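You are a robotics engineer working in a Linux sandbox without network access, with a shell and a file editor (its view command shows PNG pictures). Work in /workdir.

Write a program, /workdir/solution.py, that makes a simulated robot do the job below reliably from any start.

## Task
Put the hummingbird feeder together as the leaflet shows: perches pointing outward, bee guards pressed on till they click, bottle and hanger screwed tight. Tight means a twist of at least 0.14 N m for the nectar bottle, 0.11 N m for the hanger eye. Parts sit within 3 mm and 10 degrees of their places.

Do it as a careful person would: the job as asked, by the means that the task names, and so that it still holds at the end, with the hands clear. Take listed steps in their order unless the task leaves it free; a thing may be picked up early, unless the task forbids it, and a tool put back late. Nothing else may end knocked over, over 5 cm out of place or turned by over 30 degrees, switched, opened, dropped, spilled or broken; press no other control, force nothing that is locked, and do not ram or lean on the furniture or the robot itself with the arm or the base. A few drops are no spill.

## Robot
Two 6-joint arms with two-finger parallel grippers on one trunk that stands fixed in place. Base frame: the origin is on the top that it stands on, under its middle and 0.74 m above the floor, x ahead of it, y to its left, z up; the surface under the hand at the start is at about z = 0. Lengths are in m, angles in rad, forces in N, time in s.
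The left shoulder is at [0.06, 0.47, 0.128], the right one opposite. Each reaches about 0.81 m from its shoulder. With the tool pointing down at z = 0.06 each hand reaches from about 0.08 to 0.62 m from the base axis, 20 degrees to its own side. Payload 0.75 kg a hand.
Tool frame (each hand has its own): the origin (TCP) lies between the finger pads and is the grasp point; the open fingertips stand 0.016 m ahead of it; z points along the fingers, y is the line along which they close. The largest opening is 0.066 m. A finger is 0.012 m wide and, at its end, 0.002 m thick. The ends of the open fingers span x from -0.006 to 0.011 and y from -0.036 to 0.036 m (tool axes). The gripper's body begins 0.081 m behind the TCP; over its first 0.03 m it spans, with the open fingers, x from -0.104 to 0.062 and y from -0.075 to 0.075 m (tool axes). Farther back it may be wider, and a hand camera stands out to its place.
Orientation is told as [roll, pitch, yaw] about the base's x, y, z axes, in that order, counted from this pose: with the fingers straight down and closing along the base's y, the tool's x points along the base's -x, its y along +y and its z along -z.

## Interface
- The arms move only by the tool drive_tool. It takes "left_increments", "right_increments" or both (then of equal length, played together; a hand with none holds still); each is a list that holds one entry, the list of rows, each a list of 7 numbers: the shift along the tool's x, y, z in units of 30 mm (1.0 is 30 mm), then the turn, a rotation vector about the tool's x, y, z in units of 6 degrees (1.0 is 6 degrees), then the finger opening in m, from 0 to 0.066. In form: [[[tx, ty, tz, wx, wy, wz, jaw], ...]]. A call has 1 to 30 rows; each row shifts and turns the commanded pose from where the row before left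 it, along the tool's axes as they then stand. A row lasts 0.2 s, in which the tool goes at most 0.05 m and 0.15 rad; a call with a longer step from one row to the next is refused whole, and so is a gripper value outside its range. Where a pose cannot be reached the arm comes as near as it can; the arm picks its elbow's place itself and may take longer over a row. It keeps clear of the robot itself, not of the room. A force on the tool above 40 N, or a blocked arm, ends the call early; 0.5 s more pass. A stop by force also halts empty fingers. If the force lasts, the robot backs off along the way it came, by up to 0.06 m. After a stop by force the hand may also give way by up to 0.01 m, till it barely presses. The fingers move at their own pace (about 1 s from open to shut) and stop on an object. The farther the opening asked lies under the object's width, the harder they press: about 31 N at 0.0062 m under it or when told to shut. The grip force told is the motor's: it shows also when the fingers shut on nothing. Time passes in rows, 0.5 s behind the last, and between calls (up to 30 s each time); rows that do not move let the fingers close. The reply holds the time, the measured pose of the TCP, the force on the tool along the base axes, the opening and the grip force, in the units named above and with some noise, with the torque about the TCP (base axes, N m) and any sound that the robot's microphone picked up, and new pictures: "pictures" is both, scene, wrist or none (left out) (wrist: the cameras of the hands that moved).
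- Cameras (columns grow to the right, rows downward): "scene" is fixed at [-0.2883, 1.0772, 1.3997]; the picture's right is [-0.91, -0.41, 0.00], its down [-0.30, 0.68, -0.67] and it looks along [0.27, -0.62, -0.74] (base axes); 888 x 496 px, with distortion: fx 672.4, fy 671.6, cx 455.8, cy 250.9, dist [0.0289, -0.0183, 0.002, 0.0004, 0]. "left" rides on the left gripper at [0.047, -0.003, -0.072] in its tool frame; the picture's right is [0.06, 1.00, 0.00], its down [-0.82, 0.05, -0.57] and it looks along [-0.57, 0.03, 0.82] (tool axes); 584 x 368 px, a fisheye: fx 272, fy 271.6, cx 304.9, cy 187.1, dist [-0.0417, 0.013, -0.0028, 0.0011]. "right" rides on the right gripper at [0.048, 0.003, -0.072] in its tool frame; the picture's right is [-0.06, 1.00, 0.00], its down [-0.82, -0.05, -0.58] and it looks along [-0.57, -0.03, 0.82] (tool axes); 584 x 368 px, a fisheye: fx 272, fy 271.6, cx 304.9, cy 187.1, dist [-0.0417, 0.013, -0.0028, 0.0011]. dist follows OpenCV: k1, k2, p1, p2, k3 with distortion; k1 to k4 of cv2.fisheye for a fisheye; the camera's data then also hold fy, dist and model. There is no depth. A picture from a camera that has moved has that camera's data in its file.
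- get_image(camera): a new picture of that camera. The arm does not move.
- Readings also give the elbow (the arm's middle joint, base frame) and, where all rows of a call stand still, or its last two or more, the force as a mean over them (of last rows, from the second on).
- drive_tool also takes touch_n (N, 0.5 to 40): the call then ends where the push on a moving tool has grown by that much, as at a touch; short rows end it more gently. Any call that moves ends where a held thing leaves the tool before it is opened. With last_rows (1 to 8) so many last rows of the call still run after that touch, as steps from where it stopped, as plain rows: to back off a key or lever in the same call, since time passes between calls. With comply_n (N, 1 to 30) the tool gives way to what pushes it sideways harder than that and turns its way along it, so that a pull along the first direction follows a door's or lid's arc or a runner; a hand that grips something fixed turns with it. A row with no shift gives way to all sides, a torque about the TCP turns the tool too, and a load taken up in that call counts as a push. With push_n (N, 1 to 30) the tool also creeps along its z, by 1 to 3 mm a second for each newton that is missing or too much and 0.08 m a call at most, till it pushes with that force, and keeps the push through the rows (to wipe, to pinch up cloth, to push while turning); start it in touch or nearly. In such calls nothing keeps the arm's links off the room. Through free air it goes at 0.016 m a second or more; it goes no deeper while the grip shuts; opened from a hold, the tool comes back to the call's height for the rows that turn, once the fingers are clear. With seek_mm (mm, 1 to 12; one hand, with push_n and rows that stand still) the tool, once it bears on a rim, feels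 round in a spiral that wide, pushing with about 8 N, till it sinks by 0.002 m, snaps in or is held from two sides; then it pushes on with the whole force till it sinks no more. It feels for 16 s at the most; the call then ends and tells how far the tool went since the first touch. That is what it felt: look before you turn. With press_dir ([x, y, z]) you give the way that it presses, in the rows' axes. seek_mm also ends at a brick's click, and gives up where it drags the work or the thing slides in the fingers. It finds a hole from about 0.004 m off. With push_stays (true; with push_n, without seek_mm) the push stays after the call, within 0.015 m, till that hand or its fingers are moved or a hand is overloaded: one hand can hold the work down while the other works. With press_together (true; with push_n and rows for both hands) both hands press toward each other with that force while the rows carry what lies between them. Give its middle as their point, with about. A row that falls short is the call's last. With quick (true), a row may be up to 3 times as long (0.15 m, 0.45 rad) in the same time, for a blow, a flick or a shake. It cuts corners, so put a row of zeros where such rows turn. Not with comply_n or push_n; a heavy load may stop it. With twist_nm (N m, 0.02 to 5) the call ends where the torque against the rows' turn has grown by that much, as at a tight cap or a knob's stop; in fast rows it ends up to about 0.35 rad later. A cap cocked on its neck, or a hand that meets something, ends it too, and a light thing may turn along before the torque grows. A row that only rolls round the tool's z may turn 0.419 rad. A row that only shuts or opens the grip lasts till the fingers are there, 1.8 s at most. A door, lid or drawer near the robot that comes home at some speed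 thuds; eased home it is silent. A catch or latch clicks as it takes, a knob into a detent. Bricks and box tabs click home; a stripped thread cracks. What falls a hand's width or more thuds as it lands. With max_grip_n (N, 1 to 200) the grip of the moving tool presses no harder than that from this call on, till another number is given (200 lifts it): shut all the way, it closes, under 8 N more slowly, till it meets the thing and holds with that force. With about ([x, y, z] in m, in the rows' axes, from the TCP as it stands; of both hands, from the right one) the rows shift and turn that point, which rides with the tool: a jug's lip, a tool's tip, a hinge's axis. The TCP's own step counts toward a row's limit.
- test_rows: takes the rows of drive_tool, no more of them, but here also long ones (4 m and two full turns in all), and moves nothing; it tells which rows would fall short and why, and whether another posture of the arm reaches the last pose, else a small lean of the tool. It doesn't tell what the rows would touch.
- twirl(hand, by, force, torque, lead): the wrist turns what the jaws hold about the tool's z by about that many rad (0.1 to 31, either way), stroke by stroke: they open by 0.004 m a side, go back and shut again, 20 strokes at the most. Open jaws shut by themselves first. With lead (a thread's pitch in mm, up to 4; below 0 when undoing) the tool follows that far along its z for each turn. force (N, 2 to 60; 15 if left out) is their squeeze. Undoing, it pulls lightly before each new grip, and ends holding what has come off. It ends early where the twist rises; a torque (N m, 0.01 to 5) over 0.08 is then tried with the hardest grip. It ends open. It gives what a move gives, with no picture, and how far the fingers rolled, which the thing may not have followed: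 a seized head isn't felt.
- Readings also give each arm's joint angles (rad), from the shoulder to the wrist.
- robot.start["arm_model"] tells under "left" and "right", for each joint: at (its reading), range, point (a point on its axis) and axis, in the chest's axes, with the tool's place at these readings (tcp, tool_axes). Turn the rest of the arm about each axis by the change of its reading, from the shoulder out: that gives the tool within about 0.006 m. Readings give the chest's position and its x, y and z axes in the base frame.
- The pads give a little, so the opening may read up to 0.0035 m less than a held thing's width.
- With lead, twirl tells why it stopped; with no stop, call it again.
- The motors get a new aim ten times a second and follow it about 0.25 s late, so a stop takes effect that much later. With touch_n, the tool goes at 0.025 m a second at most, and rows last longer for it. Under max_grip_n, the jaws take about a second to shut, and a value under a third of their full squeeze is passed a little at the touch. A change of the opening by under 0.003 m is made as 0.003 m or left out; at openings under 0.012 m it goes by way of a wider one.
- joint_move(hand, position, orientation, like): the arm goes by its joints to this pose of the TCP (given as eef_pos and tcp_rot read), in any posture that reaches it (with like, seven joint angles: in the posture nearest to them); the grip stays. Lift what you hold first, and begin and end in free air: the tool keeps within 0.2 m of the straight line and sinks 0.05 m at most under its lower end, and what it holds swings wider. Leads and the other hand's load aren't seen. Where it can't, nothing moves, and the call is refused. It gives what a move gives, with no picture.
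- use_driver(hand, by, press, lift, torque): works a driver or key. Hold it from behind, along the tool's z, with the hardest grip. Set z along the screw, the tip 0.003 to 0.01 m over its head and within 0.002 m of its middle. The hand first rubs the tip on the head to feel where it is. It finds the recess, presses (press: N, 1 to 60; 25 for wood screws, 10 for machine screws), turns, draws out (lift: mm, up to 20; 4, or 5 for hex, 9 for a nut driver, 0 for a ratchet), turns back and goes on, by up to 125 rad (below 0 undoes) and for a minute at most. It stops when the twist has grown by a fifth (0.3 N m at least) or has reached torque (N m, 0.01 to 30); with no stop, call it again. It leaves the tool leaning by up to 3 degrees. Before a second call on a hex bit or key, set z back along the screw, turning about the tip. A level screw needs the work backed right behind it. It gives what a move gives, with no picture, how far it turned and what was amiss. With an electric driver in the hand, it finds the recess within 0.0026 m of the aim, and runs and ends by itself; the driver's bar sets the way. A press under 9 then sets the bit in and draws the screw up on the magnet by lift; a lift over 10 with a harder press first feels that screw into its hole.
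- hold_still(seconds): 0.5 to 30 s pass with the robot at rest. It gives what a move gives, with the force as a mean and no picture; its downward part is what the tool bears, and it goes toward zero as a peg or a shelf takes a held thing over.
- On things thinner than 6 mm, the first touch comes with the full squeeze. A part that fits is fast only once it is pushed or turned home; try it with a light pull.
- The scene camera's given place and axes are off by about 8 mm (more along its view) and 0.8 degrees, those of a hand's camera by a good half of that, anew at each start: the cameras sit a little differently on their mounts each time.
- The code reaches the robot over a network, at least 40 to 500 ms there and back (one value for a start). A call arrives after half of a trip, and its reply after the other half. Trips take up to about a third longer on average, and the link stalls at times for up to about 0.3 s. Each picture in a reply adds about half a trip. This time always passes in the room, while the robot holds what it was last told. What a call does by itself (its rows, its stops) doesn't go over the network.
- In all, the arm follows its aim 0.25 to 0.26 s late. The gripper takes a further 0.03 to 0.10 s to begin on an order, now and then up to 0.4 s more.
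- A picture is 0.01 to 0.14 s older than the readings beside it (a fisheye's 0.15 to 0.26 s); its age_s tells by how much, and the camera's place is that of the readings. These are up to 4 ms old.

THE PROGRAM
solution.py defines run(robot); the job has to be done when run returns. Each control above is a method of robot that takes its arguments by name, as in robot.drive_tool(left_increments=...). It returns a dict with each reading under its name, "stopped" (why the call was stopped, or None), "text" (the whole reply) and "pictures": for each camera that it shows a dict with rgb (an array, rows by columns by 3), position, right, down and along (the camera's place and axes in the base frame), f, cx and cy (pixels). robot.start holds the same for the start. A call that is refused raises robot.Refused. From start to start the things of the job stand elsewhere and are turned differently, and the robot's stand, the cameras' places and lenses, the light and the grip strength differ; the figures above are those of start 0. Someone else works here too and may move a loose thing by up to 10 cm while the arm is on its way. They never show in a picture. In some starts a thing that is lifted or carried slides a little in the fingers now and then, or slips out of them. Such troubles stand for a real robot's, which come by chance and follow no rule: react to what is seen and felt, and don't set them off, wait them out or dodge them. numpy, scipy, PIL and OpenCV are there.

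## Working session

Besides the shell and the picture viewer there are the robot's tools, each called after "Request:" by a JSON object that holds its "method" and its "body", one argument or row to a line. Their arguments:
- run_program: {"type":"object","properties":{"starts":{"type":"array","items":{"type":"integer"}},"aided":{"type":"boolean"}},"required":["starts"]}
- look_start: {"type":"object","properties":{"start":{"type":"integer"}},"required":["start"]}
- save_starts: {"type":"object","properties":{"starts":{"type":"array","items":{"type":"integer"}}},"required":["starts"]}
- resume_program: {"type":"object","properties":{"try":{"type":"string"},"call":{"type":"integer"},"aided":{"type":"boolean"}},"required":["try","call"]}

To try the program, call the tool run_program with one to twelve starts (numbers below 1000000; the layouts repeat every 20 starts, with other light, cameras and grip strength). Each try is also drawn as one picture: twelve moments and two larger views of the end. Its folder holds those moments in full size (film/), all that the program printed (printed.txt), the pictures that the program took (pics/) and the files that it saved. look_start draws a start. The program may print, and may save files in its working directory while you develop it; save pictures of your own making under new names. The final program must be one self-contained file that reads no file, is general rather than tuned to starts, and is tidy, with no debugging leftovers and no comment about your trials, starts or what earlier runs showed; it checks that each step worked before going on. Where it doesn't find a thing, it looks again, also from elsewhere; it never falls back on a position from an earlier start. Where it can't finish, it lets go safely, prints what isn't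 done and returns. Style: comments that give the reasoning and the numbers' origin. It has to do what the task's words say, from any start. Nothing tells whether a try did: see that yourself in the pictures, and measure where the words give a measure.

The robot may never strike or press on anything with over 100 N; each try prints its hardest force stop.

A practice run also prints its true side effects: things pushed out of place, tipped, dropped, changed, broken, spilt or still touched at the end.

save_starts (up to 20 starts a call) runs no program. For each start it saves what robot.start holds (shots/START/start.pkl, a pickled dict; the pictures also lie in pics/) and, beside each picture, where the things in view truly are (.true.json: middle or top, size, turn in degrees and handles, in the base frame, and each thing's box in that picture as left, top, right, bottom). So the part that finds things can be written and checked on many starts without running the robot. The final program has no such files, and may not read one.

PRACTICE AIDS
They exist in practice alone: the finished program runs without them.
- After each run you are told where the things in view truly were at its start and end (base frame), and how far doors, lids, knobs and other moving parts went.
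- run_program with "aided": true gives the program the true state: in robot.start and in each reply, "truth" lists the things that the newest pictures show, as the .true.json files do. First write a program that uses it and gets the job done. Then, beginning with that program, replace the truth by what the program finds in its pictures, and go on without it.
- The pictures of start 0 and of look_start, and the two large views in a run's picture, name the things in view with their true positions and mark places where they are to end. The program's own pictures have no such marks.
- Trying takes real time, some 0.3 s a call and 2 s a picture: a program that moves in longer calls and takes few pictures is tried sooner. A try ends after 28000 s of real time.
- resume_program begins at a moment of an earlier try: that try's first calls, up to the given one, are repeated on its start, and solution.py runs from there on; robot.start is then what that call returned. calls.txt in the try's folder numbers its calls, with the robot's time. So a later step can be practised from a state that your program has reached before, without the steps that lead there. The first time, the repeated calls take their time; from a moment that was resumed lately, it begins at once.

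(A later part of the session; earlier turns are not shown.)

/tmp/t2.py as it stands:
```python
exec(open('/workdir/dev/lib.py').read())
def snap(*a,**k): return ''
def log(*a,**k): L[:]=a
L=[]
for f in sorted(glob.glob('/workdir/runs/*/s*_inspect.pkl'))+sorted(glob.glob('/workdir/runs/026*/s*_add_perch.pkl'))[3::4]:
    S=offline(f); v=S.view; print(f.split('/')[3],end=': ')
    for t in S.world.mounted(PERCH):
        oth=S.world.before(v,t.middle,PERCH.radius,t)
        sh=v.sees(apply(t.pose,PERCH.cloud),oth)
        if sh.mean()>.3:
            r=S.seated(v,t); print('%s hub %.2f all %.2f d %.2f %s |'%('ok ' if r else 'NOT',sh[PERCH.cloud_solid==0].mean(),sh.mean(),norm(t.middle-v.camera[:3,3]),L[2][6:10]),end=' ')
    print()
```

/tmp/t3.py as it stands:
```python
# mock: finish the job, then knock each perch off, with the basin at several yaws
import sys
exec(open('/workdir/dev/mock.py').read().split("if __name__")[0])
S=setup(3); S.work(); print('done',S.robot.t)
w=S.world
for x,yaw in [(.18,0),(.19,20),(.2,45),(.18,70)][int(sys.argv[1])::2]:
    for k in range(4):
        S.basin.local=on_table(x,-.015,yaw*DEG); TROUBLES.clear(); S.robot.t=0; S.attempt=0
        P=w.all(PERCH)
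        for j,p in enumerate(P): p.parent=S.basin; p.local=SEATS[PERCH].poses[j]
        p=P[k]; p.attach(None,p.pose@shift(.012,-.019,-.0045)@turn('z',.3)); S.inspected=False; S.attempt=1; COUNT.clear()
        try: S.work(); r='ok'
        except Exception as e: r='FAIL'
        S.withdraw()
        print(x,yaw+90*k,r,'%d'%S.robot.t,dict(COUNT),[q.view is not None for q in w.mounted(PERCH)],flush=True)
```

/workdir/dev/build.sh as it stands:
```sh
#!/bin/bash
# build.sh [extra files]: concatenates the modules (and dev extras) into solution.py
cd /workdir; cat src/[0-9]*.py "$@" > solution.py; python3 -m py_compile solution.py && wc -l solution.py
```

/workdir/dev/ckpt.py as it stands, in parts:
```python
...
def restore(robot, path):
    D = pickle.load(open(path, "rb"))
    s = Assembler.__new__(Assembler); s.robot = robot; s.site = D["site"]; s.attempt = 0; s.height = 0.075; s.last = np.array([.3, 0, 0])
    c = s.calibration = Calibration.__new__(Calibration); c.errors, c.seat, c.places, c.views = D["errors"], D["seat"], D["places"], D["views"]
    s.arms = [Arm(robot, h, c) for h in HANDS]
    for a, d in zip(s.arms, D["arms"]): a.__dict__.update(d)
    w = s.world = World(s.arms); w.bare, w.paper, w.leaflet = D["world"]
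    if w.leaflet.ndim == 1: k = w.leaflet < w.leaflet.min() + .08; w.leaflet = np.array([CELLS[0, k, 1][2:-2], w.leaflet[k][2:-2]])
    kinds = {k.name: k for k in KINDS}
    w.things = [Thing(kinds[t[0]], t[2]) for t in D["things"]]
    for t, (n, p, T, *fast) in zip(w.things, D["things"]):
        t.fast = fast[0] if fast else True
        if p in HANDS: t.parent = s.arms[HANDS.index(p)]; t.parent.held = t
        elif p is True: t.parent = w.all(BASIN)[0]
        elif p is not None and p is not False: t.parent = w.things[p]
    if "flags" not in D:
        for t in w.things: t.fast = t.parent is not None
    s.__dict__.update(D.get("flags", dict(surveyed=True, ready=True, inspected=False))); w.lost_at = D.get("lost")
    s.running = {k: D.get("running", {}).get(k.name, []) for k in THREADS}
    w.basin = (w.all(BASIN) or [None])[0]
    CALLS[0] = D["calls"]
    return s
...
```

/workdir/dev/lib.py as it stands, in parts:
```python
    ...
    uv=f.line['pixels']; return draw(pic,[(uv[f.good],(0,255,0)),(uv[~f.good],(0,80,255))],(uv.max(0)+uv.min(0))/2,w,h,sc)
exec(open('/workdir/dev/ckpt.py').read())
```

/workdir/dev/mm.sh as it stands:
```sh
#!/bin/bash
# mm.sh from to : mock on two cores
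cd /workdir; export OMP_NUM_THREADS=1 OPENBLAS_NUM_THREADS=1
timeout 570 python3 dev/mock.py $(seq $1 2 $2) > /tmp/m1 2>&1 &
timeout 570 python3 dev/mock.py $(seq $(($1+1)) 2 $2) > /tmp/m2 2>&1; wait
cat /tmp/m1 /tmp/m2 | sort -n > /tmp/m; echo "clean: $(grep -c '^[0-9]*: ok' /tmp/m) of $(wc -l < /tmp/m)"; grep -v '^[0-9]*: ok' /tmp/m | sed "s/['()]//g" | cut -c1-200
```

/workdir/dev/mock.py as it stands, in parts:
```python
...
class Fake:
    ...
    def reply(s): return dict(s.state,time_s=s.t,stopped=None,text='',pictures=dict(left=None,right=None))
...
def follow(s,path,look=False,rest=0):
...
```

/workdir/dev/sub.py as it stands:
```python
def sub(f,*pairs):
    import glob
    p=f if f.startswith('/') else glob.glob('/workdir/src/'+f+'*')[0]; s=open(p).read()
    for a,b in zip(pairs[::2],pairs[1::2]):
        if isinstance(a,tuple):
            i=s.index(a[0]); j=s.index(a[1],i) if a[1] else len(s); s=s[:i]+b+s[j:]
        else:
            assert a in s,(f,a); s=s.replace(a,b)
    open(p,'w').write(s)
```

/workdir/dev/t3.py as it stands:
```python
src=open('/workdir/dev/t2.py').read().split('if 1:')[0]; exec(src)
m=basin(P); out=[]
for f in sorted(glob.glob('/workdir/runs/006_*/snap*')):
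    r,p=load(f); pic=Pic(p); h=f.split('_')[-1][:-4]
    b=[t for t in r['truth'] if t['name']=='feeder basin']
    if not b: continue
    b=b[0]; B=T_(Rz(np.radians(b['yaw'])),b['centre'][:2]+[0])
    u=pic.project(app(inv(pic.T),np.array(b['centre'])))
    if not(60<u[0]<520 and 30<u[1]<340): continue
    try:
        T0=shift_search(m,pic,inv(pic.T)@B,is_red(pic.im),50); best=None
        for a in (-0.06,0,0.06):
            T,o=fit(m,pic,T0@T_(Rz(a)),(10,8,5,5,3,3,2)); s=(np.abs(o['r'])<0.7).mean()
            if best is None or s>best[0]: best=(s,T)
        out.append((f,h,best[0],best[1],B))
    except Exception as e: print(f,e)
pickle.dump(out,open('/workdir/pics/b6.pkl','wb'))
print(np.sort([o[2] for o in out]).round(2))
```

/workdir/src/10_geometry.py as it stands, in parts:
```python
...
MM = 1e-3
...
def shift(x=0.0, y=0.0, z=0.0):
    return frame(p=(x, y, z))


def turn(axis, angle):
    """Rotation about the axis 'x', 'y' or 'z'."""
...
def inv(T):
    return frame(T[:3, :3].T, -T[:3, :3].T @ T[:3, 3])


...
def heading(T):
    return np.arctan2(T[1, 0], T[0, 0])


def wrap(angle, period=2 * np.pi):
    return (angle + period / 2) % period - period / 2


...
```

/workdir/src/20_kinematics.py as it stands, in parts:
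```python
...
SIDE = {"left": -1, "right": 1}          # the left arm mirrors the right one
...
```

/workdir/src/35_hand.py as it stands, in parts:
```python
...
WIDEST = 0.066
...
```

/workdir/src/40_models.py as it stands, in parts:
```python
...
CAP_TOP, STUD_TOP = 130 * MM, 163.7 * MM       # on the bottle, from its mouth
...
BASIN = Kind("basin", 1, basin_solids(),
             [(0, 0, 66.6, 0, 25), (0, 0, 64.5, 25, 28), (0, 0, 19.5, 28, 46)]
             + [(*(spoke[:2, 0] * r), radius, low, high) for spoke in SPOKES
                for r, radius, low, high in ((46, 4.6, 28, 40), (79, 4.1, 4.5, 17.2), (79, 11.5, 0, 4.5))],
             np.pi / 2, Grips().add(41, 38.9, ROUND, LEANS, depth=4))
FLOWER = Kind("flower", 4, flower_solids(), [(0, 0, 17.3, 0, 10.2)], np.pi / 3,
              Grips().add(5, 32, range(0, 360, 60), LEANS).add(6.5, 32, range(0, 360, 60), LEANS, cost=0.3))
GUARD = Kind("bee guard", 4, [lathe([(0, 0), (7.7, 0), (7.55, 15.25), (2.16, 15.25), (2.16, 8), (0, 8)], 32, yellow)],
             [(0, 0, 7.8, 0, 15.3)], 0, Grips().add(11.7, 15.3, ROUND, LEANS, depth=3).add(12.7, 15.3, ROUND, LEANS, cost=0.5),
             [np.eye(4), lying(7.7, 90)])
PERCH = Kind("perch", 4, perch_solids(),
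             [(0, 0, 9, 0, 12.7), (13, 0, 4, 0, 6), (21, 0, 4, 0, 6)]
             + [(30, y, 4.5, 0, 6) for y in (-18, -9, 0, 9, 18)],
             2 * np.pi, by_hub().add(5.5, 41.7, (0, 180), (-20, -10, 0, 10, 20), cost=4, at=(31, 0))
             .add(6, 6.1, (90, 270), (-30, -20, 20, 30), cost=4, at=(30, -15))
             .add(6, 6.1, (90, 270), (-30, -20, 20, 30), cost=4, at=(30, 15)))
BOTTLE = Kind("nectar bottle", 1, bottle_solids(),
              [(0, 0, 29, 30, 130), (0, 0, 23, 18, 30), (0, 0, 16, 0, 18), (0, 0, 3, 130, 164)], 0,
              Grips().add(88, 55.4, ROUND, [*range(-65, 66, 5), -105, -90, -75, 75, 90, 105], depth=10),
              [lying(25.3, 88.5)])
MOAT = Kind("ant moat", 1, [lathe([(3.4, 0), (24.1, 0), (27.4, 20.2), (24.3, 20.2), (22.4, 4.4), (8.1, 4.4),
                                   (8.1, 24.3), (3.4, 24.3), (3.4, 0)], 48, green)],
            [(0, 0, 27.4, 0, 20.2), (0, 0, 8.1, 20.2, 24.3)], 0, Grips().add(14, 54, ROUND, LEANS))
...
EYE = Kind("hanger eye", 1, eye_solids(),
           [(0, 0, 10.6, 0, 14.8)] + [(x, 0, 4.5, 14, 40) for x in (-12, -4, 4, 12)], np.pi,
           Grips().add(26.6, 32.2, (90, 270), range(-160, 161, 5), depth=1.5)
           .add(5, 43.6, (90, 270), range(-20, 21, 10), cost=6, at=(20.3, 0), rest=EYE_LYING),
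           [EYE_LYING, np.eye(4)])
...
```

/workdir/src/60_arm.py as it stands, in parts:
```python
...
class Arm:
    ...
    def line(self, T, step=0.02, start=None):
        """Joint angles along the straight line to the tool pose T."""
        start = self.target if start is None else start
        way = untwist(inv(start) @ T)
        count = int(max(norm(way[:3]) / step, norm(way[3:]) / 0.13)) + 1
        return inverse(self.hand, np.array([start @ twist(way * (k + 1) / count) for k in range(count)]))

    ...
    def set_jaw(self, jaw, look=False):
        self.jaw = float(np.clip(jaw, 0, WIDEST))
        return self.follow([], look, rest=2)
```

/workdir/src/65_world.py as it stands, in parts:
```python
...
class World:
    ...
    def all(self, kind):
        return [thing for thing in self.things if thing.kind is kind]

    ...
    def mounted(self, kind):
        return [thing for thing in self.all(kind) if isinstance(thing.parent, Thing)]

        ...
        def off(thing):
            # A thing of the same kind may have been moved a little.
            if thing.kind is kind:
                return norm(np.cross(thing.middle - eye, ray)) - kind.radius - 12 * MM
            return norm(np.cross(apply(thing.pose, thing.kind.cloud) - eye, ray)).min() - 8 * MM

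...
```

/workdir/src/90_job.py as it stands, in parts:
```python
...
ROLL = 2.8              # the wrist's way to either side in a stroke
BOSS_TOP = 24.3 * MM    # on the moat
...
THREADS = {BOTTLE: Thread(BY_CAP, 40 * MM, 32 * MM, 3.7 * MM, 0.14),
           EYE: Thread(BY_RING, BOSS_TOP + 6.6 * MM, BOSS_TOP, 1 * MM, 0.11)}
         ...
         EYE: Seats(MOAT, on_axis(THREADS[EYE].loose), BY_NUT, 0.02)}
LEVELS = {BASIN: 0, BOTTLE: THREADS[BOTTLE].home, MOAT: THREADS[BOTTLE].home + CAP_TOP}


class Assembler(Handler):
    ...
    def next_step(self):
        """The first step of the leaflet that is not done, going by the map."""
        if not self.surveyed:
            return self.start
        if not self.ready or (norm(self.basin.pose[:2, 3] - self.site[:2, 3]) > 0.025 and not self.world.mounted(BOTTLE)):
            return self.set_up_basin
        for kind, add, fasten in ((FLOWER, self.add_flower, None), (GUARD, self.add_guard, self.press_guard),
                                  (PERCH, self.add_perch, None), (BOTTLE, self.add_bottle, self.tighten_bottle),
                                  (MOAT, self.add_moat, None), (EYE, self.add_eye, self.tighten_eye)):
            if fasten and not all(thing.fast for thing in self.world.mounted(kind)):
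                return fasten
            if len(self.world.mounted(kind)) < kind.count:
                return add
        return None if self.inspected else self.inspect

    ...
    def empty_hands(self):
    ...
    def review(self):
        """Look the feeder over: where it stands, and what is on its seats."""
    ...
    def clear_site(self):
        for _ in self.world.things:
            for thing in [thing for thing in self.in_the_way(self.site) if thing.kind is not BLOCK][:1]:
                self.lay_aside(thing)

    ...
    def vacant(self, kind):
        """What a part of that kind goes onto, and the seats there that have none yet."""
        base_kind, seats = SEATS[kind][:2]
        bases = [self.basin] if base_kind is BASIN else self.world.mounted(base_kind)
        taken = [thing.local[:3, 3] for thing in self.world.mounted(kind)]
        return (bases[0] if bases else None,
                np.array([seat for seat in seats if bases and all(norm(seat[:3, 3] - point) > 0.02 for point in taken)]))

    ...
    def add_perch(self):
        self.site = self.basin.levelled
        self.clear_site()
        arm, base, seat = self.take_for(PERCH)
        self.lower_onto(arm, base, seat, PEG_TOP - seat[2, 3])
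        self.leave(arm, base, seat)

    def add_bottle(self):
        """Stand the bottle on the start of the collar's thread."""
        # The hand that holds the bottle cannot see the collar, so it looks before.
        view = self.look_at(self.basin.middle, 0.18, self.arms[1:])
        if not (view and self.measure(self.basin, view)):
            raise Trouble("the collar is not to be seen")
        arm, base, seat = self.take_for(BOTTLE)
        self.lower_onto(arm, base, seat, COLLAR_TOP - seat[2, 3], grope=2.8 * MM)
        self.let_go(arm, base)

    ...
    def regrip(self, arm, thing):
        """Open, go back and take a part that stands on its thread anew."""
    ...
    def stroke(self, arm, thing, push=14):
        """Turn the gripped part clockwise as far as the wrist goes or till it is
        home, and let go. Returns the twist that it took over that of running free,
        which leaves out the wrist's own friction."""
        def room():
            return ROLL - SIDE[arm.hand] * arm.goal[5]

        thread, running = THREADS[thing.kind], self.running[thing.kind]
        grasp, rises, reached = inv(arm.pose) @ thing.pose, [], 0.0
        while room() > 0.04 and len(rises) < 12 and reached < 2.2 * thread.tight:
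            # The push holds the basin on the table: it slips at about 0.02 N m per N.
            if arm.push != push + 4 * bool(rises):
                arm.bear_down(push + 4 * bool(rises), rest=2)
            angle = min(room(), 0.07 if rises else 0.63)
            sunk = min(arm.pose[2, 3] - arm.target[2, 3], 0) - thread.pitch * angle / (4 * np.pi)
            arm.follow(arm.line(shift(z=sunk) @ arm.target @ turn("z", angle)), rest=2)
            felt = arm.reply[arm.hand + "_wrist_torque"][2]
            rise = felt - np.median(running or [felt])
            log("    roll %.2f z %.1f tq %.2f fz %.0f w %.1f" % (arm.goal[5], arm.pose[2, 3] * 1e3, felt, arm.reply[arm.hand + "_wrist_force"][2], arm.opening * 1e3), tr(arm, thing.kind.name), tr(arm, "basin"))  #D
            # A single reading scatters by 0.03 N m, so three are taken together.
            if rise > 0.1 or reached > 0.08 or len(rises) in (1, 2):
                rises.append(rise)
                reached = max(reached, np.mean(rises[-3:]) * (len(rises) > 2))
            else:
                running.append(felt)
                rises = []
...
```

```bash
cd /workdir && cat > /tmp/e.py <<'E'
exec(open('/workdir/dev/sub.py').read())
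sub('/workdir/dev/ckpt.py','s.attempt = 0; s.height','s.attempt = 0; s.berth = 0.0; s.height')
sub('90',
'''LEVELS = {BASIN: 0, BOTTLE: THREADS[BOTTLE].home, MOAT: THREADS[BOTTLE].home + CAP_TOP}
''','''# The heights in the finished feeder.
LEVELS = dict(zip((BASIN, BOTTLE, MOAT, EYE), np.cumsum([0, THREADS[BOTTLE].home, CAP_TOP, BOSS_TOP])))
''',
('''        for kind, add, fasten in ((FLOWER''','''            if fasten and not all('''),
'''        steps = [(FLOWER, self.add_flower, None), (GUARD, self.add_guard, self.press_guard),
                 (PERCH, self.add_perch, None), (BOTTLE, self.add_bottle, self.tighten_bottle),
                 (MOAT, self.add_moat, None), (EYE, self.add_eye, self.tighten_eye)]
        if self.world.mounted(BOTTLE):
            steps[2:] = steps[3:] + [(PERCH, self.refit_perch, None)]
        for kind, add, fasten in steps:
''',
'''    def add_bottle(self):''',
'''    def refit_perch(self):
        """Put back a perch that has come off. Beside the bottle the hand gets only at
        a peg that faces away from the mast, so the feeder is turned by its eye first."""
        basin, eye, arm = self.basin, self.world.mounted(EYE)[0], self.arms[1]
        angle = (heading(basin.pose @ self.vacant(PERCH)[1][0]) - 0.4) % (2 * np.pi)
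        if abs(wrap(angle)) > 0.9:
            self.site = basin.levelled
            with contextlib.suppress(Trouble):
                self.clear_site()
            self.empty_hands()
            self.regrip(arm, eye)
            angle = min(angle, ROLL - SIDE[arm.hand] * arm.goal[5])
            for _ in range(3):
                arm.follow(arm.line(arm.target @ turn("z", angle / 3)))
            basin.local = basin.levelled @ turn("z", -angle)
            arm.set_jaw(WIDEST)
            self.review()
        self.add_perch()

    def add_bottle(self):''',
'''        grasp, rises, reached = inv(arm.pose) @ thing.pose, [], 0.0
''','''        grasp, rises, reached = inv(arm.pose) @ thing.pose, [], 0.0
        # Under the push the hand strays by some 2 mm, which would walk the feeder off its site.
        back = np.clip(0.3 * (self.site - thing.pose)[:2, 3], -2 * MM, 2 * MM)
''',
'''            arm.follow(arm.line(shift(z=sunk) @ arm.target @ turn("z", angle)), rest=2)
            felt = arm.reply[arm.hand + "_wrist_torque"][2]
''','''            arm.follow(arm.line(shift(*back, sunk) @ arm.target @ turn("z", angle)), rest=2)
            felt, back = arm.reply[arm.hand + "_wrist_torque"][2], (0, 0)
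''')
E
python3 /tmp/e.py; export OMP_NUM_THREADS=1 OPENBLAS_NUM_THREADS=1; (timeout 500 python3 /tmp/t3.py 0 > /tmp/o0 2>&1 & timeout 500 python3 /tmp/t3.py 1 > /tmp/o1 2>&1; wait); cat /tmp/o0 /tmp/o1 | cut -c1-300
```

```text
done 1179.6000000000029
0.18 0 ok 83 {'refit_perch': 1} [True, True, True, True]
0.18 90 ok 128 {'refit_perch': 1} [True, True, True, True]
T128: 'the perch cannot be got at'); T128: 'the perch cannot be got at'); T128: 'the perch cannot be got at'); T128: 'the perch cannot be got at'); T128: 'the perch cannot be got at'); T128: 'the perch cannot be got at'); 0.18 180 FAIL 54 {} [True, True, True]
0.18 270 ok 161 {'refit_perch': 2} [True, True, True, True]
0.2 45 ok 90 {'refit_perch': 1} [True, True, True, True]
0.2 135 ok 130 {'refit_perch': 1} [True, True, True, True]
0.2 225 ok 132 {'refit_perch': 1} [True, True, True, True]
0.2 315 ok 117 {'refit_perch': 1} [True, True, True, True]
done 1179.6000000000029
0.19 20 ok 88 {'refit_perch': 1} [True, True, True, True]
0.19 110 ok 139 {'refit_perch': 1} [True, True, True, True]
T139: 'the perch cannot be got at'); T139: 'the perch cannot be got at'); T139: 'the perch cannot be got at'); T139: 'the perch cannot be got at'); T139: 'the perch cannot be got at'); T139: 'the perch cannot be got at'); 0.19 200 FAIL 55 {} [True, True, True]
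0.19 290 ok 164 {'refit_perch': 2} [True, True, True, True]
0.18 70 ok 90 {'refit_perch': 1} [True, True, True, True]
T90: 'the perch cannot be got at'); T90: 'the perch cannot be got at'); T90: 'the perch cannot be got at'); T90: 'the perch cannot be got at'); T90: 'the perch cannot be got at'); T90: 'the perch cannot be got at'); 0.18 160 FAIL 66 {} [True, True, True]
T215: 'no way to take the perch'); T371: 'no way to take the perch'); T526: 'no way to take the perch'); T681: 'no way to take the perch'); T834: 'no way to take the perch'); T989: 'no way to take the perch'); 0.18 250 FAIL 993 {'refit_perch': 31} [True, True, True]
0.18 340 ok 85 {'refit_perch': 1} [True, True, True, True]
```

```bash
cd /workdir && dev/mm.sh 0 19; grep -v "^[0-9]*: ok sim" /tmp/m | head; dev/build.sh dev/log.py dev/ckpt.py; python3 dev/check.py | grep -v "unused local\|unknown attrs"
```

```text
clean: 20 of 20
2407 solution.py
unused globals ['offline', 'run', 'time']
unused methods []
```

Request:
{"method": "run_program", "body": {
  "starts": [62,67,70,73,45,46,48,49,55,56,57,59],
  "aided": true
}}

```text
start 62: the program ran to its end; ended at 1821 s after 860 calls; force stops 0; side effects: none; picture: runs/029_start62/film.png
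truly, at the start (base frame, m): feeder basin middle [0.265, 0.068, 0.023], turned 12.0 degrees; feeder flower middle [0.106, 0.322, 0.005], turned 57.0 degrees; feeder perch middle [0.392, 0.272, 0.007], turned -68.0 degrees; feeder flower middle [0.418, 0.041, 0.005], turned 166.0 degrees; feeder perch middle [0.556, 0.002, 0.007], turned 35.0 degrees; feeder flower middle [0.243, 0.289, 0.005], turned -28.0 degrees; feeder perch middle [0.417, 0.119, 0.007], turned 137.0 degrees; feeder flower middle [0.326, 0.355, 0.005], turned -63.0 degrees; feeder perch middle [0.398, 0.372, 0.007], turned -143.0 degrees; ant moat middle [0.474, -0.404, 0.012], turned 18.0 degrees; bee guard middle [0.423, -0.178, 0.008], turned 165.0 degrees; bee guard middle [0.227, -0.231, 0.008], turned -166.0 degrees; bee guard middle [0.231, -0.073, 0.008], turned -78.0 degrees; bee guard middle [0.124, -0.242, 0.008], turned -167.0 degrees; nectar bottle middle [0.539, -0.24, 0.028], turned -15.0 degrees; hanger eye middle [0.442, -0.031, 0.007], turned -54.0 degrees
truly, at the end (base frame, m): feeder basin middle [0.202, -0.016, 0.023], turned 19.0 degrees; feeder flower middle [0.245, -0.001, 0.033], turned 49.0 degrees; feeder perch middle [0.116, -0.047, 0.011], turned -161.0 degrees; feeder flower middle [0.217, -0.06, 0.033], turned 121.0 degrees; feeder perch middle [0.232, -0.103, 0.011], turned -71.0 degrees; feeder flower middle [0.159, -0.031, 0.033], turned 28.0 degrees; feeder perch middle [0.289, 0.014, 0.011], turned 19.0 degrees; feeder flower middle [0.187, 0.027, 0.033], turned -141.0 degrees; feeder perch middle [0.172, 0.071, 0.011], turned 109.0 degrees; ant moat middle [0.202, -0.016, 0.174], turned 88.0 degrees; bee guard middle [0.246, -0.001, 0.041], turned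 178.0 degrees; bee guard middle [0.217, -0.059, 0.041], turned -179.0 degrees; bee guard middle [0.187, 0.027, 0.041], turned -110.0 degrees; bee guard middle [0.159, -0.031, 0.041], turned 160.0 degrees; nectar bottle middle [0.202, -0.016, 0.114], turned -23.0 degrees; hanger eye middle [0.202, -0.016, 0.208], turned -135.0 degrees
T424: 'the flower is no longer there'); The feeder is together.

start 67: the program ran to its end; ended at 2046 s after 955 calls; force stops 0; side effects: none; picture: runs/029_start67/film.png
truly, at the start (base frame, m): feeder basin middle [0.191, 0.029, 0.023], turned 4.0 degrees; feeder flower middle [0.421, 0.39, 0.005], turned -101.0 degrees; feeder perch middle [0.374, 0.184, 0.007], turned 26.0 degrees; feeder flower middle [0.231, 0.351, 0.005], turned -62.0 degrees; feeder perch middle [0.19, 0.444, 0.007], turned 30.0 degrees; feeder flower middle [0.599, 0.348, 0.005], turned -115.0 degrees; feeder perch middle [0.223, 0.241, 0.007], turned -128.0 degrees; feeder flower middle [0.456, 0.158, 0.005], turned -145.0 degrees; feeder perch middle [0.417, 0.093, 0.007], turned 166.0 degrees; ant moat middle [0.521, 0.033, 0.012], turned 32.0 degrees; bee guard middle [0.528, -0.161, 0.008], turned -52.0 degrees; bee guard middle [0.323, 0.03, 0.008], turned -12.0 degrees; bee guard middle [0.428, -0.377, 0.008], turned 167.0 degrees; bee guard middle [0.35, -0.177, 0.008], turned 134.0 degrees; nectar bottle middle [0.477, -0.196, 0.028], turned 148.0 degrees; hanger eye middle [0.427, -0.461, 0.007], turned -135.0 degrees
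truly, at the end (base frame, m): feeder basin middle [0.192, -0.012, 0.023], turned -74.0 degrees; feeder flower middle [0.179, 0.032, 0.033], turned 176.0 degrees; feeder perch middle [0.281, 0.013, 0.011], turned 16.0 degrees; feeder flower middle [0.236, 0.001, 0.033], turned -155.0 degrees; feeder perch middle [0.217, -0.1, 0.011], turned -74.0 degrees; feeder flower middle [0.148, -0.025, 0.033], turned 180.0 degrees; feeder perch middle [0.167, 0.077, 0.011], turned 106.0 degrees; feeder flower middle [0.205, -0.057, 0.033], turned 117.0 degrees; feeder perch middle [0.104, -0.037, 0.011], turned -164.0 degrees; ant moat middle [0.192, -0.012, 0.174], turned -15.0 degrees; bee guard middle [0.18, 0.033, 0.041], turned -44.0 degrees; bee guard middle [0.236, 0.001, 0.041], turned -36.0 degrees; bee guard middle [0.205, -0.056, 0.041], turned -170.0 degrees; bee guard middle [0.148, -0.024, 0.041], turned 133.0 degrees; nectar bottle middle [0.192, -0.012, 0.114], turned -155.0 degrees; hanger eye middle [0.192, -0.012, 0.208], turned 14.0 degrees
T1380: 'the nectar bottle is not where it was'); The feeder is together.

start 70: the program ran to its end; ended at 2084 s after 816 calls; force stops 0; side effects: none; picture: runs/029_start70/film.png
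truly, at the start (base frame, m): feeder basin middle [0.155, 0.0, 0.023], turned -91.0 degrees; feeder flower middle [0.403, 0.31, 0.005], turned -86.0 degrees; feeder perch middle [0.25, 0.436, 0.007], turned 50.0 degrees; feeder flower middle [0.345, 0.111, 0.005], turned 54.0 degrees; feeder perch middle [0.245, 0.211, 0.007], turned -148.0 degrees; feeder flower middle [0.385, 0.17, 0.005], turned 70.0 degrees; feeder perch middle [0.489, 0.361, 0.007], turned -83.0 degrees; feeder flower middle [0.153, 0.245, 0.005], turned 61.0 degrees; feeder perch middle [0.056, 0.286, 0.007], turned -120.0 degrees; ant moat middle [0.219, -0.18, 0.012], turned 155.0 degrees; bee guard middle [0.412, -0.166, 0.008], turned 143.0 degrees; bee guard middle [0.333, -0.102, 0.008], turned 167.0 degrees; bee guard middle [0.388, 0.045, 0.008], turned -85.0 degrees; bee guard middle [0.325, 0.002, 0.008], turned 47.0 degrees; nectar bottle middle [0.416, -0.366, 0.031], turned -95.0 degrees; hanger eye middle [0.237, -0.337, 0.007], turned -48.0 degrees
truly, at the end (base frame, m): feeder basin middle [0.213, -0.01, 0.023], turned -166.0 degrees; feeder flower middle [0.257, 0.002, 0.033], turned -156.0 degrees; feeder perch middle [0.302, 0.013, 0.011], turned 14.0 degrees; feeder flower middle [0.224, -0.054, 0.033], turned -66.0 degrees; feeder perch middle [0.235, -0.099, 0.011], turned -76.0 degrees; feeder flower middle [0.168, -0.021, 0.033], turned 5.0 degrees; feeder perch middle [0.124, -0.032, 0.011], turned -166.0 degrees; feeder flower middle [0.201, 0.035, 0.033], turned 34.0 degrees; feeder perch middle [0.19, 0.079, 0.011], turned 104.0 degrees; ant moat middle [0.212, -0.009, 0.174], turned 163.0 degrees; bee guard middle [0.224, -0.054, 0.041], turned 138.0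 degrees; bee guard middle [0.168, -0.021, 0.041], turned 155.0 degrees; bee guard middle [0.202, 0.035, 0.041], turned -125.0 degrees; bee guard middle [0.258, 0.002, 0.041], turned 34.0 degrees; nectar bottle middle [0.213, -0.01, 0.114], turned -41.0 degrees; hanger eye middle [0.213, -0.01, 0.208], turned 16.0 degrees
T473: 'the flower is no longer there'); T2026: 'the hanger eye is not where it was'); The feeder is together.

start 73: the program ran to its end; ended at 2022 s after 940 calls; force stops 0; side effects: none; picture: runs/029_start73/film.png
truly, at the start (base frame, m): feeder basin middle [0.42, -0.033, 0.023], turned 66.0 degrees; feeder flower middle [0.433, 0.195, 0.005], turned 120.0 degrees; feeder perch middle [0.208, 0.439, 0.007], turned -68.0 degrees; feeder flower middle [0.065, 0.061, 0.005], turned -22.0 degrees; feeder perch middle [0.393, 0.363, 0.007], turned 82.0 degrees; feeder flower middle [0.137, 0.095, 0.005], turned 75.0 degrees; feeder perch middle [0.44, 0.121, 0.007], turned 0.0 degrees; feeder flower middle [0.091, 0.299, 0.005], turned 54.0 degrees; feeder perch middle [0.309, 0.396, 0.007], turned -135.0 degrees; ant moat middle [0.329, -0.227, 0.012], turned -145.0 degrees; bee guard middle [0.212, -0.046, 0.008], turned 68.0 degrees; bee guard middle [0.266, 0.069, 0.008], turned 0.0 degrees; bee guard middle [0.202, -0.278, 0.008], turned -134.0 degrees; bee guard middle [0.393, -0.23, 0.008], turned -143.0 degrees; nectar bottle middle [0.439, -0.415, 0.028], turned -65.0 degrees; hanger eye middle [0.083, -0.139, 0.007], turned 38.0 degrees
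truly, at the end (base frame, m): feeder basin middle [0.207, -0.005, 0.023], turned 96.0 degrees; feeder flower middle [0.253, -0.001, 0.033], turned 15.0 degrees; feeder perch middle [0.216, -0.097, 0.011], turned -85.0 degrees; feeder flower middle [0.212, -0.051, 0.033], turned -73.0 degrees; feeder perch middle [0.299, 0.004, 0.011], turned 5.0 degrees; feeder flower middle [0.161, -0.01, 0.033], turned 8.0 degrees; feeder perch middle [0.116, -0.014, 0.011], turned -175.0 degrees; feeder flower middle [0.202, 0.041, 0.033], turned 29.0 degrees; feeder perch middle [0.198, 0.086, 0.011], turned 96.0 degrees; ant moat middle [0.208, -0.005, 0.174], turned -124.0 degrees; bee guard middle [0.203, 0.04, 0.041], turned 34.0 degrees; bee guard middle [0.253, -0.001, 0.041], turned -61.0 degrees; bee guard middle [0.161, -0.01, 0.041], turned -127.0 degrees; bee guard middle [0.212, -0.051, 0.041], turned -161.0 degrees; nectar bottle middle [0.207, -0.005, 0.114], turned -39.0 degrees; hanger eye middle [0.207, -0.005, 0.208], turned -167.0 degrees
T896: 'the left arm stopped: out of reach'); T999: 'the left arm stopped: out of reach'); The feeder is together.

start 45: the program ran to its end; ended at 1899 s after 870 calls; force stops 0; side effects: none; picture: runs/029_start45/film.png
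truly, at the start (base frame, m): feeder basin middle [0.354, -0.061, 0.023], turned -83.0 degrees; feeder flower middle [0.44, 0.265, 0.005], turned -47.0 degrees; feeder perch middle [0.186, 0.152, 0.007], turned -81.0 degrees; feeder flower middle [0.459, 0.078, 0.005], turned -164.0 degrees; feeder perch middle [0.154, 0.018, 0.007], turned -65.0 degrees; feeder flower middle [0.2, -0.197, 0.005], turned 87.0 degrees; feeder perch middle [0.293, 0.176, 0.007], turned -112.0 degrees; feeder flower middle [0.114, 0.232, 0.005], turned 40.0 degrees; feeder perch middle [0.456, 0.146, 0.007], turned -175.0 degrees; ant moat middle [0.509, -0.042, 0.012], turned 142.0 degrees; bee guard middle [0.174, -0.118, 0.008], turned -20.0 degrees; bee guard middle [0.212, -0.077, 0.008], turned 18.0 degrees; bee guard middle [0.112, -0.231, 0.008], turned 179.0 degrees; bee guard middle [0.504, -0.367, 0.008], turned 172.0 degrees; nectar bottle middle [0.37, -0.54, 0.028], turned -99.0 degrees; hanger eye middle [0.41, -0.208, 0.007], turned -97.0 degrees
truly, at the end (base frame, m): feeder basin middle [0.196, -0.009, 0.023], turned -83.0 degrees; feeder flower middle [0.19, 0.036, 0.033], turned -134.0 degrees; feeder perch middle [0.287, 0.002, 0.011], turned 7.0 degrees; feeder flower middle [0.201, -0.055, 0.033], turned 148.0 degrees; feeder perch middle [0.207, -0.101, 0.011], turned -83.0 degrees; feeder flower middle [0.15, -0.015, 0.033], turned 57.0 degrees; feeder perch middle [0.105, -0.02, 0.011], turned -173.0 degrees; feeder flower middle [0.241, -0.003, 0.033], turned 37.0 degrees; feeder perch middle [0.185, 0.082, 0.011], turned 97.0 degrees; ant moat middle [0.195, -0.01, 0.174], turned -142.0 degrees; bee guard middle [0.241, -0.004, 0.041], turned -68.0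 degrees; bee guard middle [0.19, 0.036, 0.041], turned -31.0 degrees; bee guard middle [0.15, -0.015, 0.041], turned 126.0 degrees; bee guard middle [0.201, -0.055, 0.041], turned -161.0 degrees; nectar bottle middle [0.196, -0.009, 0.114], turned -33.0 degrees; hanger eye middle [0.196, -0.009, 0.208], turned -163.0 degrees
T647: 'the bee guard is no longer there'); T1297: 'the nectar bottle is not to be seen'); The feeder is together.

start 46: the program ran to its end; ended at 1707 s after 785 calls; force stops 0; side effects: none; picture: runs/029_start46/film.png
truly, at the start (base frame, m): feeder basin middle [0.303, 0.067, 0.023], turned -87.0 degrees; feeder flower middle [0.125, 0.108, 0.005], turned -80.0 degrees; feeder perch middle [0.219, 0.233, 0.007], turned 59.0 degrees; feeder flower middle [0.23, 0.333, 0.005], turned 19.0 degrees; feeder perch middle [0.375, 0.37, 0.007], turned -33.0 degrees; feeder flower middle [0.463, -0.01, 0.005], turned 136.0 degrees; feeder perch middle [0.474, 0.083, 0.007], turned 68.0 degrees; feeder flower middle [0.214, 0.427, 0.005], turned 78.0 degrees; feeder perch middle [0.468, 0.191, 0.007], turned 41.0 degrees; ant moat middle [0.214, -0.107, 0.012], turned 57.0 degrees; bee guard middle [0.207, -0.379, 0.008], turned 30.0 degrees; bee guard middle [0.215, -0.178, 0.008], turned 22.0 degrees; bee guard middle [0.459, -0.139, 0.008], turned -41.0 degrees; bee guard middle [0.345, -0.049, 0.008], turned -177.0 degrees; nectar bottle middle [0.36, -0.224, 0.028], turned 177.0 degrees; hanger eye middle [0.453, -0.274, 0.007], turned -115.0 degrees
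truly, at the end (base frame, m): feeder basin middle [0.199, -0.013, 0.023], turned -160.0 degrees; feeder flower middle [0.156, -0.029, 0.033], turned -89.0 degrees; feeder perch middle [0.113, -0.044, 0.011], turned -160.0 degrees; feeder flower middle [0.242, 0.004, 0.033], turned 10.0 degrees; feeder perch middle [0.285, 0.019, 0.011], turned 20.0 degrees; feeder flower middle [0.215, -0.056, 0.033], turned -180.0 degrees; feeder perch middle [0.231, -0.099, 0.011], turned -70.0 degrees; feeder flower middle [0.183, 0.03, 0.033], turned 19.0 degrees; feeder perch middle [0.167, 0.073, 0.011], turned 110.0 degrees; ant moat middle [0.199, -0.012, 0.174], turned 45.0 degrees; bee guard middle [0.156, -0.029, 0.041], turned -31.0 degrees; bee guard middle [0.215, -0.056, 0.041], turned 0.0 degrees; bee guard middle [0.242, 0.003, 0.041], turned -33.0 degrees; bee guard middle [0.183, 0.03, 0.041], turned -179.0 degrees; nectar bottle middle [0.199, -0.013, 0.114], turned -24.0 degrees; hanger eye middle [0.199, -0.013, 0.208], turned 13.0 degrees
The feeder is together.

start 48: the program ran to its end; ended at 2137 s after 917 calls; force stops 0; side effects: none; picture: runs/029_start48/film.png
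truly, at the start (base frame, m): feeder basin middle [0.443, -0.101, 0.023], turned -116.0 degrees; feeder flower middle [0.217, 0.409, 0.005], turned 171.0 degrees; feeder perch middle [0.301, 0.187, 0.007], turned 164.0 degrees; feeder flower middle [0.387, 0.32, 0.005], turned 150.0 degrees; feeder perch middle [0.485, 0.089, 0.007], turned 56.0 degrees; feeder flower middle [0.379, 0.24, 0.005], turned 8.0 degrees; feeder perch middle [0.452, 0.287, 0.007], turned 18.0 degrees; feeder flower middle [0.237, 0.128, 0.005], turned 25.0 degrees; feeder perch middle [0.51, 0.184, 0.007], turned -77.0 degrees; ant moat middle [0.176, -0.11, 0.012], turned 49.0 degrees; bee guard middle [0.342, 0.057, 0.008], turned 142.0 degrees; bee guard middle [0.28, -0.106, 0.008], turned -159.0 degrees; bee guard middle [0.299, -0.153, 0.008], turned 103.0 degrees; bee guard middle [0.311, 0.121, 0.008], turned 168.0 degrees; nectar bottle middle [0.392, -0.424, 0.028], turned 156.0 degrees; hanger eye middle [0.612, -0.211, 0.007], turned -1.0 degrees
truly, at the end (base frame, m): feeder basin middle [0.194, -0.006, 0.023], turned 23.0 degrees; feeder flower middle [0.151, -0.024, 0.033], turned -169.0 degrees; feeder perch middle [0.109, -0.041, 0.011], turned -161.0 degrees; feeder flower middle [0.176, 0.036, 0.033], turned -178.0 degrees; feeder perch middle [0.279, 0.029, 0.011], turned 17.0 degrees; feeder flower middle [0.211, -0.049, 0.033], turned 42.0 degrees; feeder perch middle [0.158, 0.079, 0.011], turned 111.0 degrees; feeder flower middle [0.236, 0.012, 0.033], turned 32.0 degrees; feeder perch middle [0.229, -0.091, 0.011], turned -72.0 degrees; ant moat middle [0.193, -0.007, 0.174], turned 139.0 degrees; bee guard middle [0.176, 0.036, 0.041], turned -161.0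 degrees; bee guard middle [0.212, -0.048, 0.041], turned -68.0 degrees; bee guard middle [0.236, 0.012, 0.041], turned -170.0 degrees; bee guard middle [0.151, -0.024, 0.041], turned -138.0 degrees; nectar bottle middle [0.194, -0.006, 0.114], turned 71.0 degrees; hanger eye middle [0.194, -0.006, 0.208], turned -62.0 degrees
T1276: 'the right arm cannot reach there'); T2123: 'a perch is not to be found'); The feeder is together.

start 49: the program ran to its end; ended at 2083 s after 953 calls; force stops 0; side effects: none; picture: runs/029_start49/film.png
truly, at the start (base frame, m): feeder basin middle [0.423, 0.013, 0.023], turned -81.0 degrees; feeder flower middle [0.201, -0.015, 0.005], turned 73.0 degrees; feeder perch middle [0.081, 0.303, 0.007], turned -164.0 degrees; feeder flower middle [0.479, 0.203, 0.005], turned -123.0 degrees; feeder perch middle [0.327, 0.184, 0.007], turned -51.0 degrees; feeder flower middle [0.233, 0.195, 0.005], turned 155.0 degrees; feeder perch middle [0.278, 0.067, 0.007], turned -91.0 degrees; feeder flower middle [0.438, 0.353, 0.005], turned 143.0 degrees; feeder perch middle [0.329, 0.467, 0.007], turned -131.0 degrees; ant moat middle [0.176, -0.118, 0.012], turned 166.0 degrees; bee guard middle [0.167, -0.297, 0.008], turned 58.0 degrees; bee guard middle [0.209, -0.186, 0.008], turned 149.0 degrees; bee guard middle [0.192, 0.147, 0.008], turned -130.0 degrees; bee guard middle [0.269, -0.025, 0.008], turned 12.0 degrees; nectar bottle middle [0.431, -0.152, 0.028], turned 164.0 degrees; hanger eye middle [0.507, -0.289, 0.007], turned -24.0 degrees
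truly, at the end (base frame, m): feeder basin middle [0.2, -0.006, 0.023], turned -166.0 degrees; feeder flower middle [0.211, -0.05, 0.033], turned 53.0 degrees; feeder perch middle [0.111, -0.028, 0.011], turned -166.0 degrees; feeder flower middle [0.155, -0.017, 0.033], turned 165.0 degrees; feeder perch middle [0.289, 0.018, 0.011], turned 14.0 degrees; feeder flower middle [0.188, 0.039, 0.033], turned 54.0 degrees; feeder perch middle [0.223, -0.095, 0.011], turned -76.0 degrees; feeder flower middle [0.244, 0.006, 0.033], turned 65.0 degrees; feeder perch middle [0.177, 0.084, 0.013], turned 104.0 degrees; ant moat middle [0.199, -0.006, 0.174], turned 158.0 degrees; bee guard middle [0.155, -0.017, 0.041], turned 69.0 degrees; bee guard middle [0.211, -0.05, 0.041], turned 127.0 degrees; bee guard middle [0.188, 0.039, 0.041], turned -163.0 degrees; bee guard middle [0.245, 0.006, 0.041], turned -8.0 degrees; nectar bottle middle [0.2, -0.006, 0.114], turned -54.0 degrees; hanger eye middle [0.2, -0.006, 0.208], turned 15.0 degrees
T523: 'the flower is no longer there'); T1438: 'the right arm cannot reach there'); The feeder is together.

start 55: the program ran to its end; ended at 1976 s after 894 calls; force stops 0; side effects: none; picture: runs/029_start55/film.png
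truly, at the start (base frame, m): feeder basin middle [0.15, -0.179, 0.023], turned 22.0 degrees; feeder flower middle [0.58, 0.177, 0.005], turned -78.0 degrees; feeder perch middle [0.241, 0.212, 0.007], turned 98.0 degrees; feeder flower middle [0.323, -0.033, 0.005], turned 10.0 degrees; feeder perch middle [0.439, 0.111, 0.007], turned -179.0 degrees; feeder flower middle [0.326, 0.187, 0.005], turned -162.0 degrees; feeder perch middle [0.495, 0.046, 0.007], turned -145.0 degrees; feeder flower middle [0.407, 0.037, 0.005], turned -164.0 degrees; feeder perch middle [0.503, -0.161, 0.007], turned 81.0 degrees; ant moat middle [0.405, -0.268, 0.012], turned 59.0 degrees; bee guard middle [0.232, 0.081, 0.008], turned -135.0 degrees; bee guard middle [0.234, -0.499, 0.008], turned -68.0 degrees; bee guard middle [0.357, -0.128, 0.008], turned -165.0 degrees; bee guard middle [0.506, -0.314, 0.008], turned -115.0 degrees; nectar bottle middle [0.367, -0.515, 0.028], turned 138.0 degrees; hanger eye middle [0.53, -0.395, 0.007], turned -163.0 degrees
truly, at the end (base frame, m): feeder basin middle [0.211, -0.013, 0.023], turned 0.0 degrees; feeder flower middle [0.211, -0.059, 0.033], turned -161.0 degrees; feeder perch middle [0.303, -0.013, 0.011], turned 0.0 degrees; feeder flower middle [0.21, 0.033, 0.033], turned -20.0 degrees; feeder perch middle [0.119, -0.014, 0.011], turned -180.0 degrees; feeder flower middle [0.256, -0.012, 0.033], turned 131.0 degrees; feeder perch middle [0.211, -0.105, 0.011], turned -90.0 degrees; feeder flower middle [0.164, -0.014, 0.033], turned 151.0 degrees; feeder perch middle [0.21, 0.079, 0.011], turned 90.0 degrees; ant moat middle [0.21, -0.013, 0.174], turned 54.0 degrees; bee guard middle [0.21, 0.033, 0.041], turned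 157.0 degrees; bee guard middle [0.211, -0.059, 0.041], turned 33.0 degrees; bee guard middle [0.165, -0.013, 0.041], turned 180.0 degrees; bee guard middle [0.257, -0.013, 0.041], turned -115.0 degrees; nectar bottle middle [0.211, -0.013, 0.114], turned -42.0 degrees; hanger eye middle [0.211, -0.013, 0.208], turned -167.0 degrees
T1398: 'the right arm cannot reach there'); The feeder is together.

start 56: the program ran to its end; ended at 1933 s after 929 calls; force stops 0; side effects: none; picture: runs/029_start56/film.png
truly, at the start (base frame, m): feeder basin middle [0.337, -0.09, 0.023], turned -166.0 degrees; feeder flower middle [0.293, 0.144, 0.005], turned -94.0 degrees; feeder perch middle [0.378, 0.212, 0.007], turned 106.0 degrees; feeder flower middle [0.117, 0.316, 0.005], turned -148.0 degrees; feeder perch middle [0.488, 0.208, 0.007], turned 131.0 degrees; feeder flower middle [0.167, -0.033, 0.005], turned -42.0 degrees; feeder perch middle [0.27, 0.073, 0.007], turned 92.0 degrees; feeder flower middle [0.392, 0.397, 0.005], turned -71.0 degrees; feeder perch middle [0.195, 0.208, 0.007], turned 72.0 degrees; ant moat middle [0.46, -0.288, 0.012], turned -10.0 degrees; bee guard middle [0.203, 0.071, 0.008], turned -177.0 degrees; bee guard middle [0.155, -0.348, 0.008], turned -132.0 degrees; bee guard middle [0.317, -0.231, 0.008], turned 91.0 degrees; bee guard middle [0.359, -0.229, 0.008], turned -98.0 degrees; nectar bottle middle [0.399, -0.449, 0.028], turned 90.0 degrees; hanger eye middle [0.144, -0.292, 0.007], turned 13.0 degrees
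truly, at the end (base frame, m): feeder basin middle [0.208, -0.01, 0.023], turned 90.0 degrees; feeder flower middle [0.161, -0.011, 0.033], turned -128.0 degrees; feeder perch middle [0.3, -0.009, 0.011], turned 0.0 degrees; feeder flower middle [0.207, 0.036, 0.033], turned 179.0 degrees; feeder perch middle [0.207, 0.082, 0.011], turned 90.0 degrees; feeder flower middle [0.209, -0.057, 0.033], turned 153.0 degrees; feeder perch middle [0.209, -0.102, 0.011], turned -90.0 degrees; feeder flower middle [0.254, -0.01, 0.033], turned -169.0 degrees; feeder perch middle [0.116, -0.011, 0.011], turned -180.0 degrees; ant moat middle [0.208, -0.01, 0.174], turned 4.0 degrees; bee guard middle [0.254, -0.01, 0.041], turned 155.0 degrees; bee guard middle [0.162, -0.011, 0.041], turned 119.0 degrees; bee guard middle [0.208, -0.056, 0.041], turned 68.0 degrees; bee guard middle [0.208, 0.036, 0.041], turned -109.0 degrees; nectar bottle middle [0.208, -0.01, 0.114], turned -34.0 degrees; hanger eye middle [0.208, -0.01, 0.208], turned 16.0 degrees
T253: 'the bee guard is no longer there'); T1327: 'the right arm cannot reach there'); T1404: 'the ant moat is not on its seat'); The feeder is together.

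start 57: the program ran to its end; ended at 2064 s after 882 calls; force stops 0; side effects: none; picture: runs/029_start57/film.png
truly, at the start (base frame, m): feeder basin middle [0.33, 0.033, 0.023], turned -98.0 degrees; feeder flower middle [0.539, 0.131, 0.005], turned -121.0 degrees; feeder perch middle [0.103, 0.239, 0.007], turned -167.0 degrees; feeder flower middle [0.311, 0.281, 0.005], turned -76.0 degrees; feeder perch middle [0.216, 0.267, 0.007], turned 164.0 degrees; feeder flower middle [0.543, 0.247, 0.005], turned -36.0 degrees; feeder perch middle [0.212, 0.188, 0.007], turned -83.0 degrees; feeder flower middle [0.337, 0.21, 0.005], turned 104.0 degrees; feeder perch middle [0.431, -0.143, 0.007], turned -3.0 degrees; ant moat middle [0.159, -0.343, 0.012], turned 52.0 degrees; bee guard middle [0.506, -0.114, 0.008], turned 47.0 degrees; bee guard middle [0.374, -0.27, 0.008], turned -57.0 degrees; bee guard middle [0.521, -0.396, 0.008], turned 72.0 degrees; bee guard middle [0.236, -0.378, 0.008], turned 15.0 degrees; nectar bottle middle [0.175, -0.225, 0.028], turned 79.0 degrees; hanger eye middle [0.41, -0.344, 0.007], turned -85.0 degrees
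truly, at the end (base frame, m): feeder basin middle [0.197, -0.016, 0.023], turned -164.0 degrees; feeder flower middle [0.183, 0.027, 0.033], turned 176.0 degrees; feeder perch middle [0.109, -0.042, 0.011], turned -164.0 degrees; feeder flower middle [0.24, -0.003, 0.033], turned -151.0 degrees; feeder perch middle [0.171, 0.072, 0.011], turned 107.0 degrees; feeder flower middle [0.209, -0.06, 0.033], turned -123.0 degrees; feeder perch middle [0.285, 0.01, 0.011], turned 16.0 degrees; feeder flower middle [0.152, -0.029, 0.033], turned 47.0 degrees; feeder perch middle [0.223, -0.105, 0.011], turned -73.0 degrees; ant moat middle [0.196, -0.017, 0.174], turned -22.0 degrees; bee guard middle [0.241, -0.003, 0.041], turned 51.0 degrees; bee guard middle [0.184, 0.028, 0.041], turned -38.0 degrees; bee guard middle [0.21, -0.06, 0.041], turned 104.0 degrees; bee guard middle [0.153, -0.029, 0.041], turned -1.0 degrees; nectar bottle middle [0.197, -0.016, 0.114], turned -26.0 degrees; hanger eye middle [0.197, -0.016, 0.208], turned 13.0 degrees
T410: 'the flower is not between the fingers'); T422: 'the flower is no longer there'); The feeder is together.

start 59: the program ran to its end; ended at 2021 s after 883 calls; force stops 0; side effects: none; picture: runs/029_start59/film.png
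truly, at the start (base frame, m): feeder basin middle [0.463, -0.161, 0.023], turned 90.0 degrees; feeder flower middle [0.207, -0.056, 0.005], turned 19.0 degrees; feeder perch middle [0.213, 0.078, 0.007], turned 106.0 degrees; feeder flower middle [0.399, 0.234, 0.005], turned 67.0 degrees; feeder perch middle [0.366, 0.33, 0.007], turned -44.0 degrees; feeder flower middle [0.318, -0.153, 0.005], turned 148.0 degrees; feeder perch middle [0.232, 0.194, 0.007], turned 65.0 degrees; feeder flower middle [0.132, 0.271, 0.005], turned -27.0 degrees; feeder perch middle [0.423, 0.096, 0.007], turned -131.0 degrees; ant moat middle [0.542, -0.347, 0.012], turned 37.0 degrees; bee guard middle [0.266, -0.341, 0.008], turned -154.0 degrees; bee guard middle [0.504, -0.275, 0.008], turned 137.0 degrees; bee guard middle [0.303, -0.373, 0.008], turned -5.0 degrees; bee guard middle [0.456, -0.296, 0.008], turned -78.0 degrees; nectar bottle middle [0.421, -0.457, 0.027], turned -29.0 degrees; hanger eye middle [0.31, -0.242, 0.007], turned 96.0 degrees
truly, at the end (base frame, m): feeder basin middle [0.213, -0.02, 0.023], turned 109.0 degrees; feeder flower middle [0.169, -0.036, 0.033], turned 12.0 degrees; feeder perch middle [0.183, 0.067, 0.011], turned 109.0 degrees; feeder flower middle [0.256, -0.005, 0.033], turned -32.0 degrees; feeder perch middle [0.3, 0.01, 0.011], turned 19.0 degrees; feeder flower middle [0.227, -0.064, 0.033], turned 159.0 degrees; feeder perch middle [0.126, -0.05, 0.011], turned -161.0 degrees; feeder flower middle [0.197, 0.023, 0.033], turned -40.0 degrees; feeder perch middle [0.243, -0.107, 0.011], turned -71.0 degrees; ant moat middle [0.212, -0.02, 0.174], turned 91.0 degrees; bee guard middle [0.228, -0.064, 0.041], turned -168.0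 degrees; bee guard middle [0.198, 0.023, 0.041], turned 118.0 degrees; bee guard middle [0.17, -0.035, 0.041], turned 25.0 degrees; bee guard middle [0.256, -0.005, 0.041], turned -64.0 degrees; nectar bottle middle [0.213, -0.02, 0.114], turned 71.0 degrees; hanger eye middle [0.213, -0.02, 0.208], turned 42.0 degrees
T758: 'the bee guard is not between the fingers'); T769: 'the bee guard is no longer there'); The feeder is together.
```

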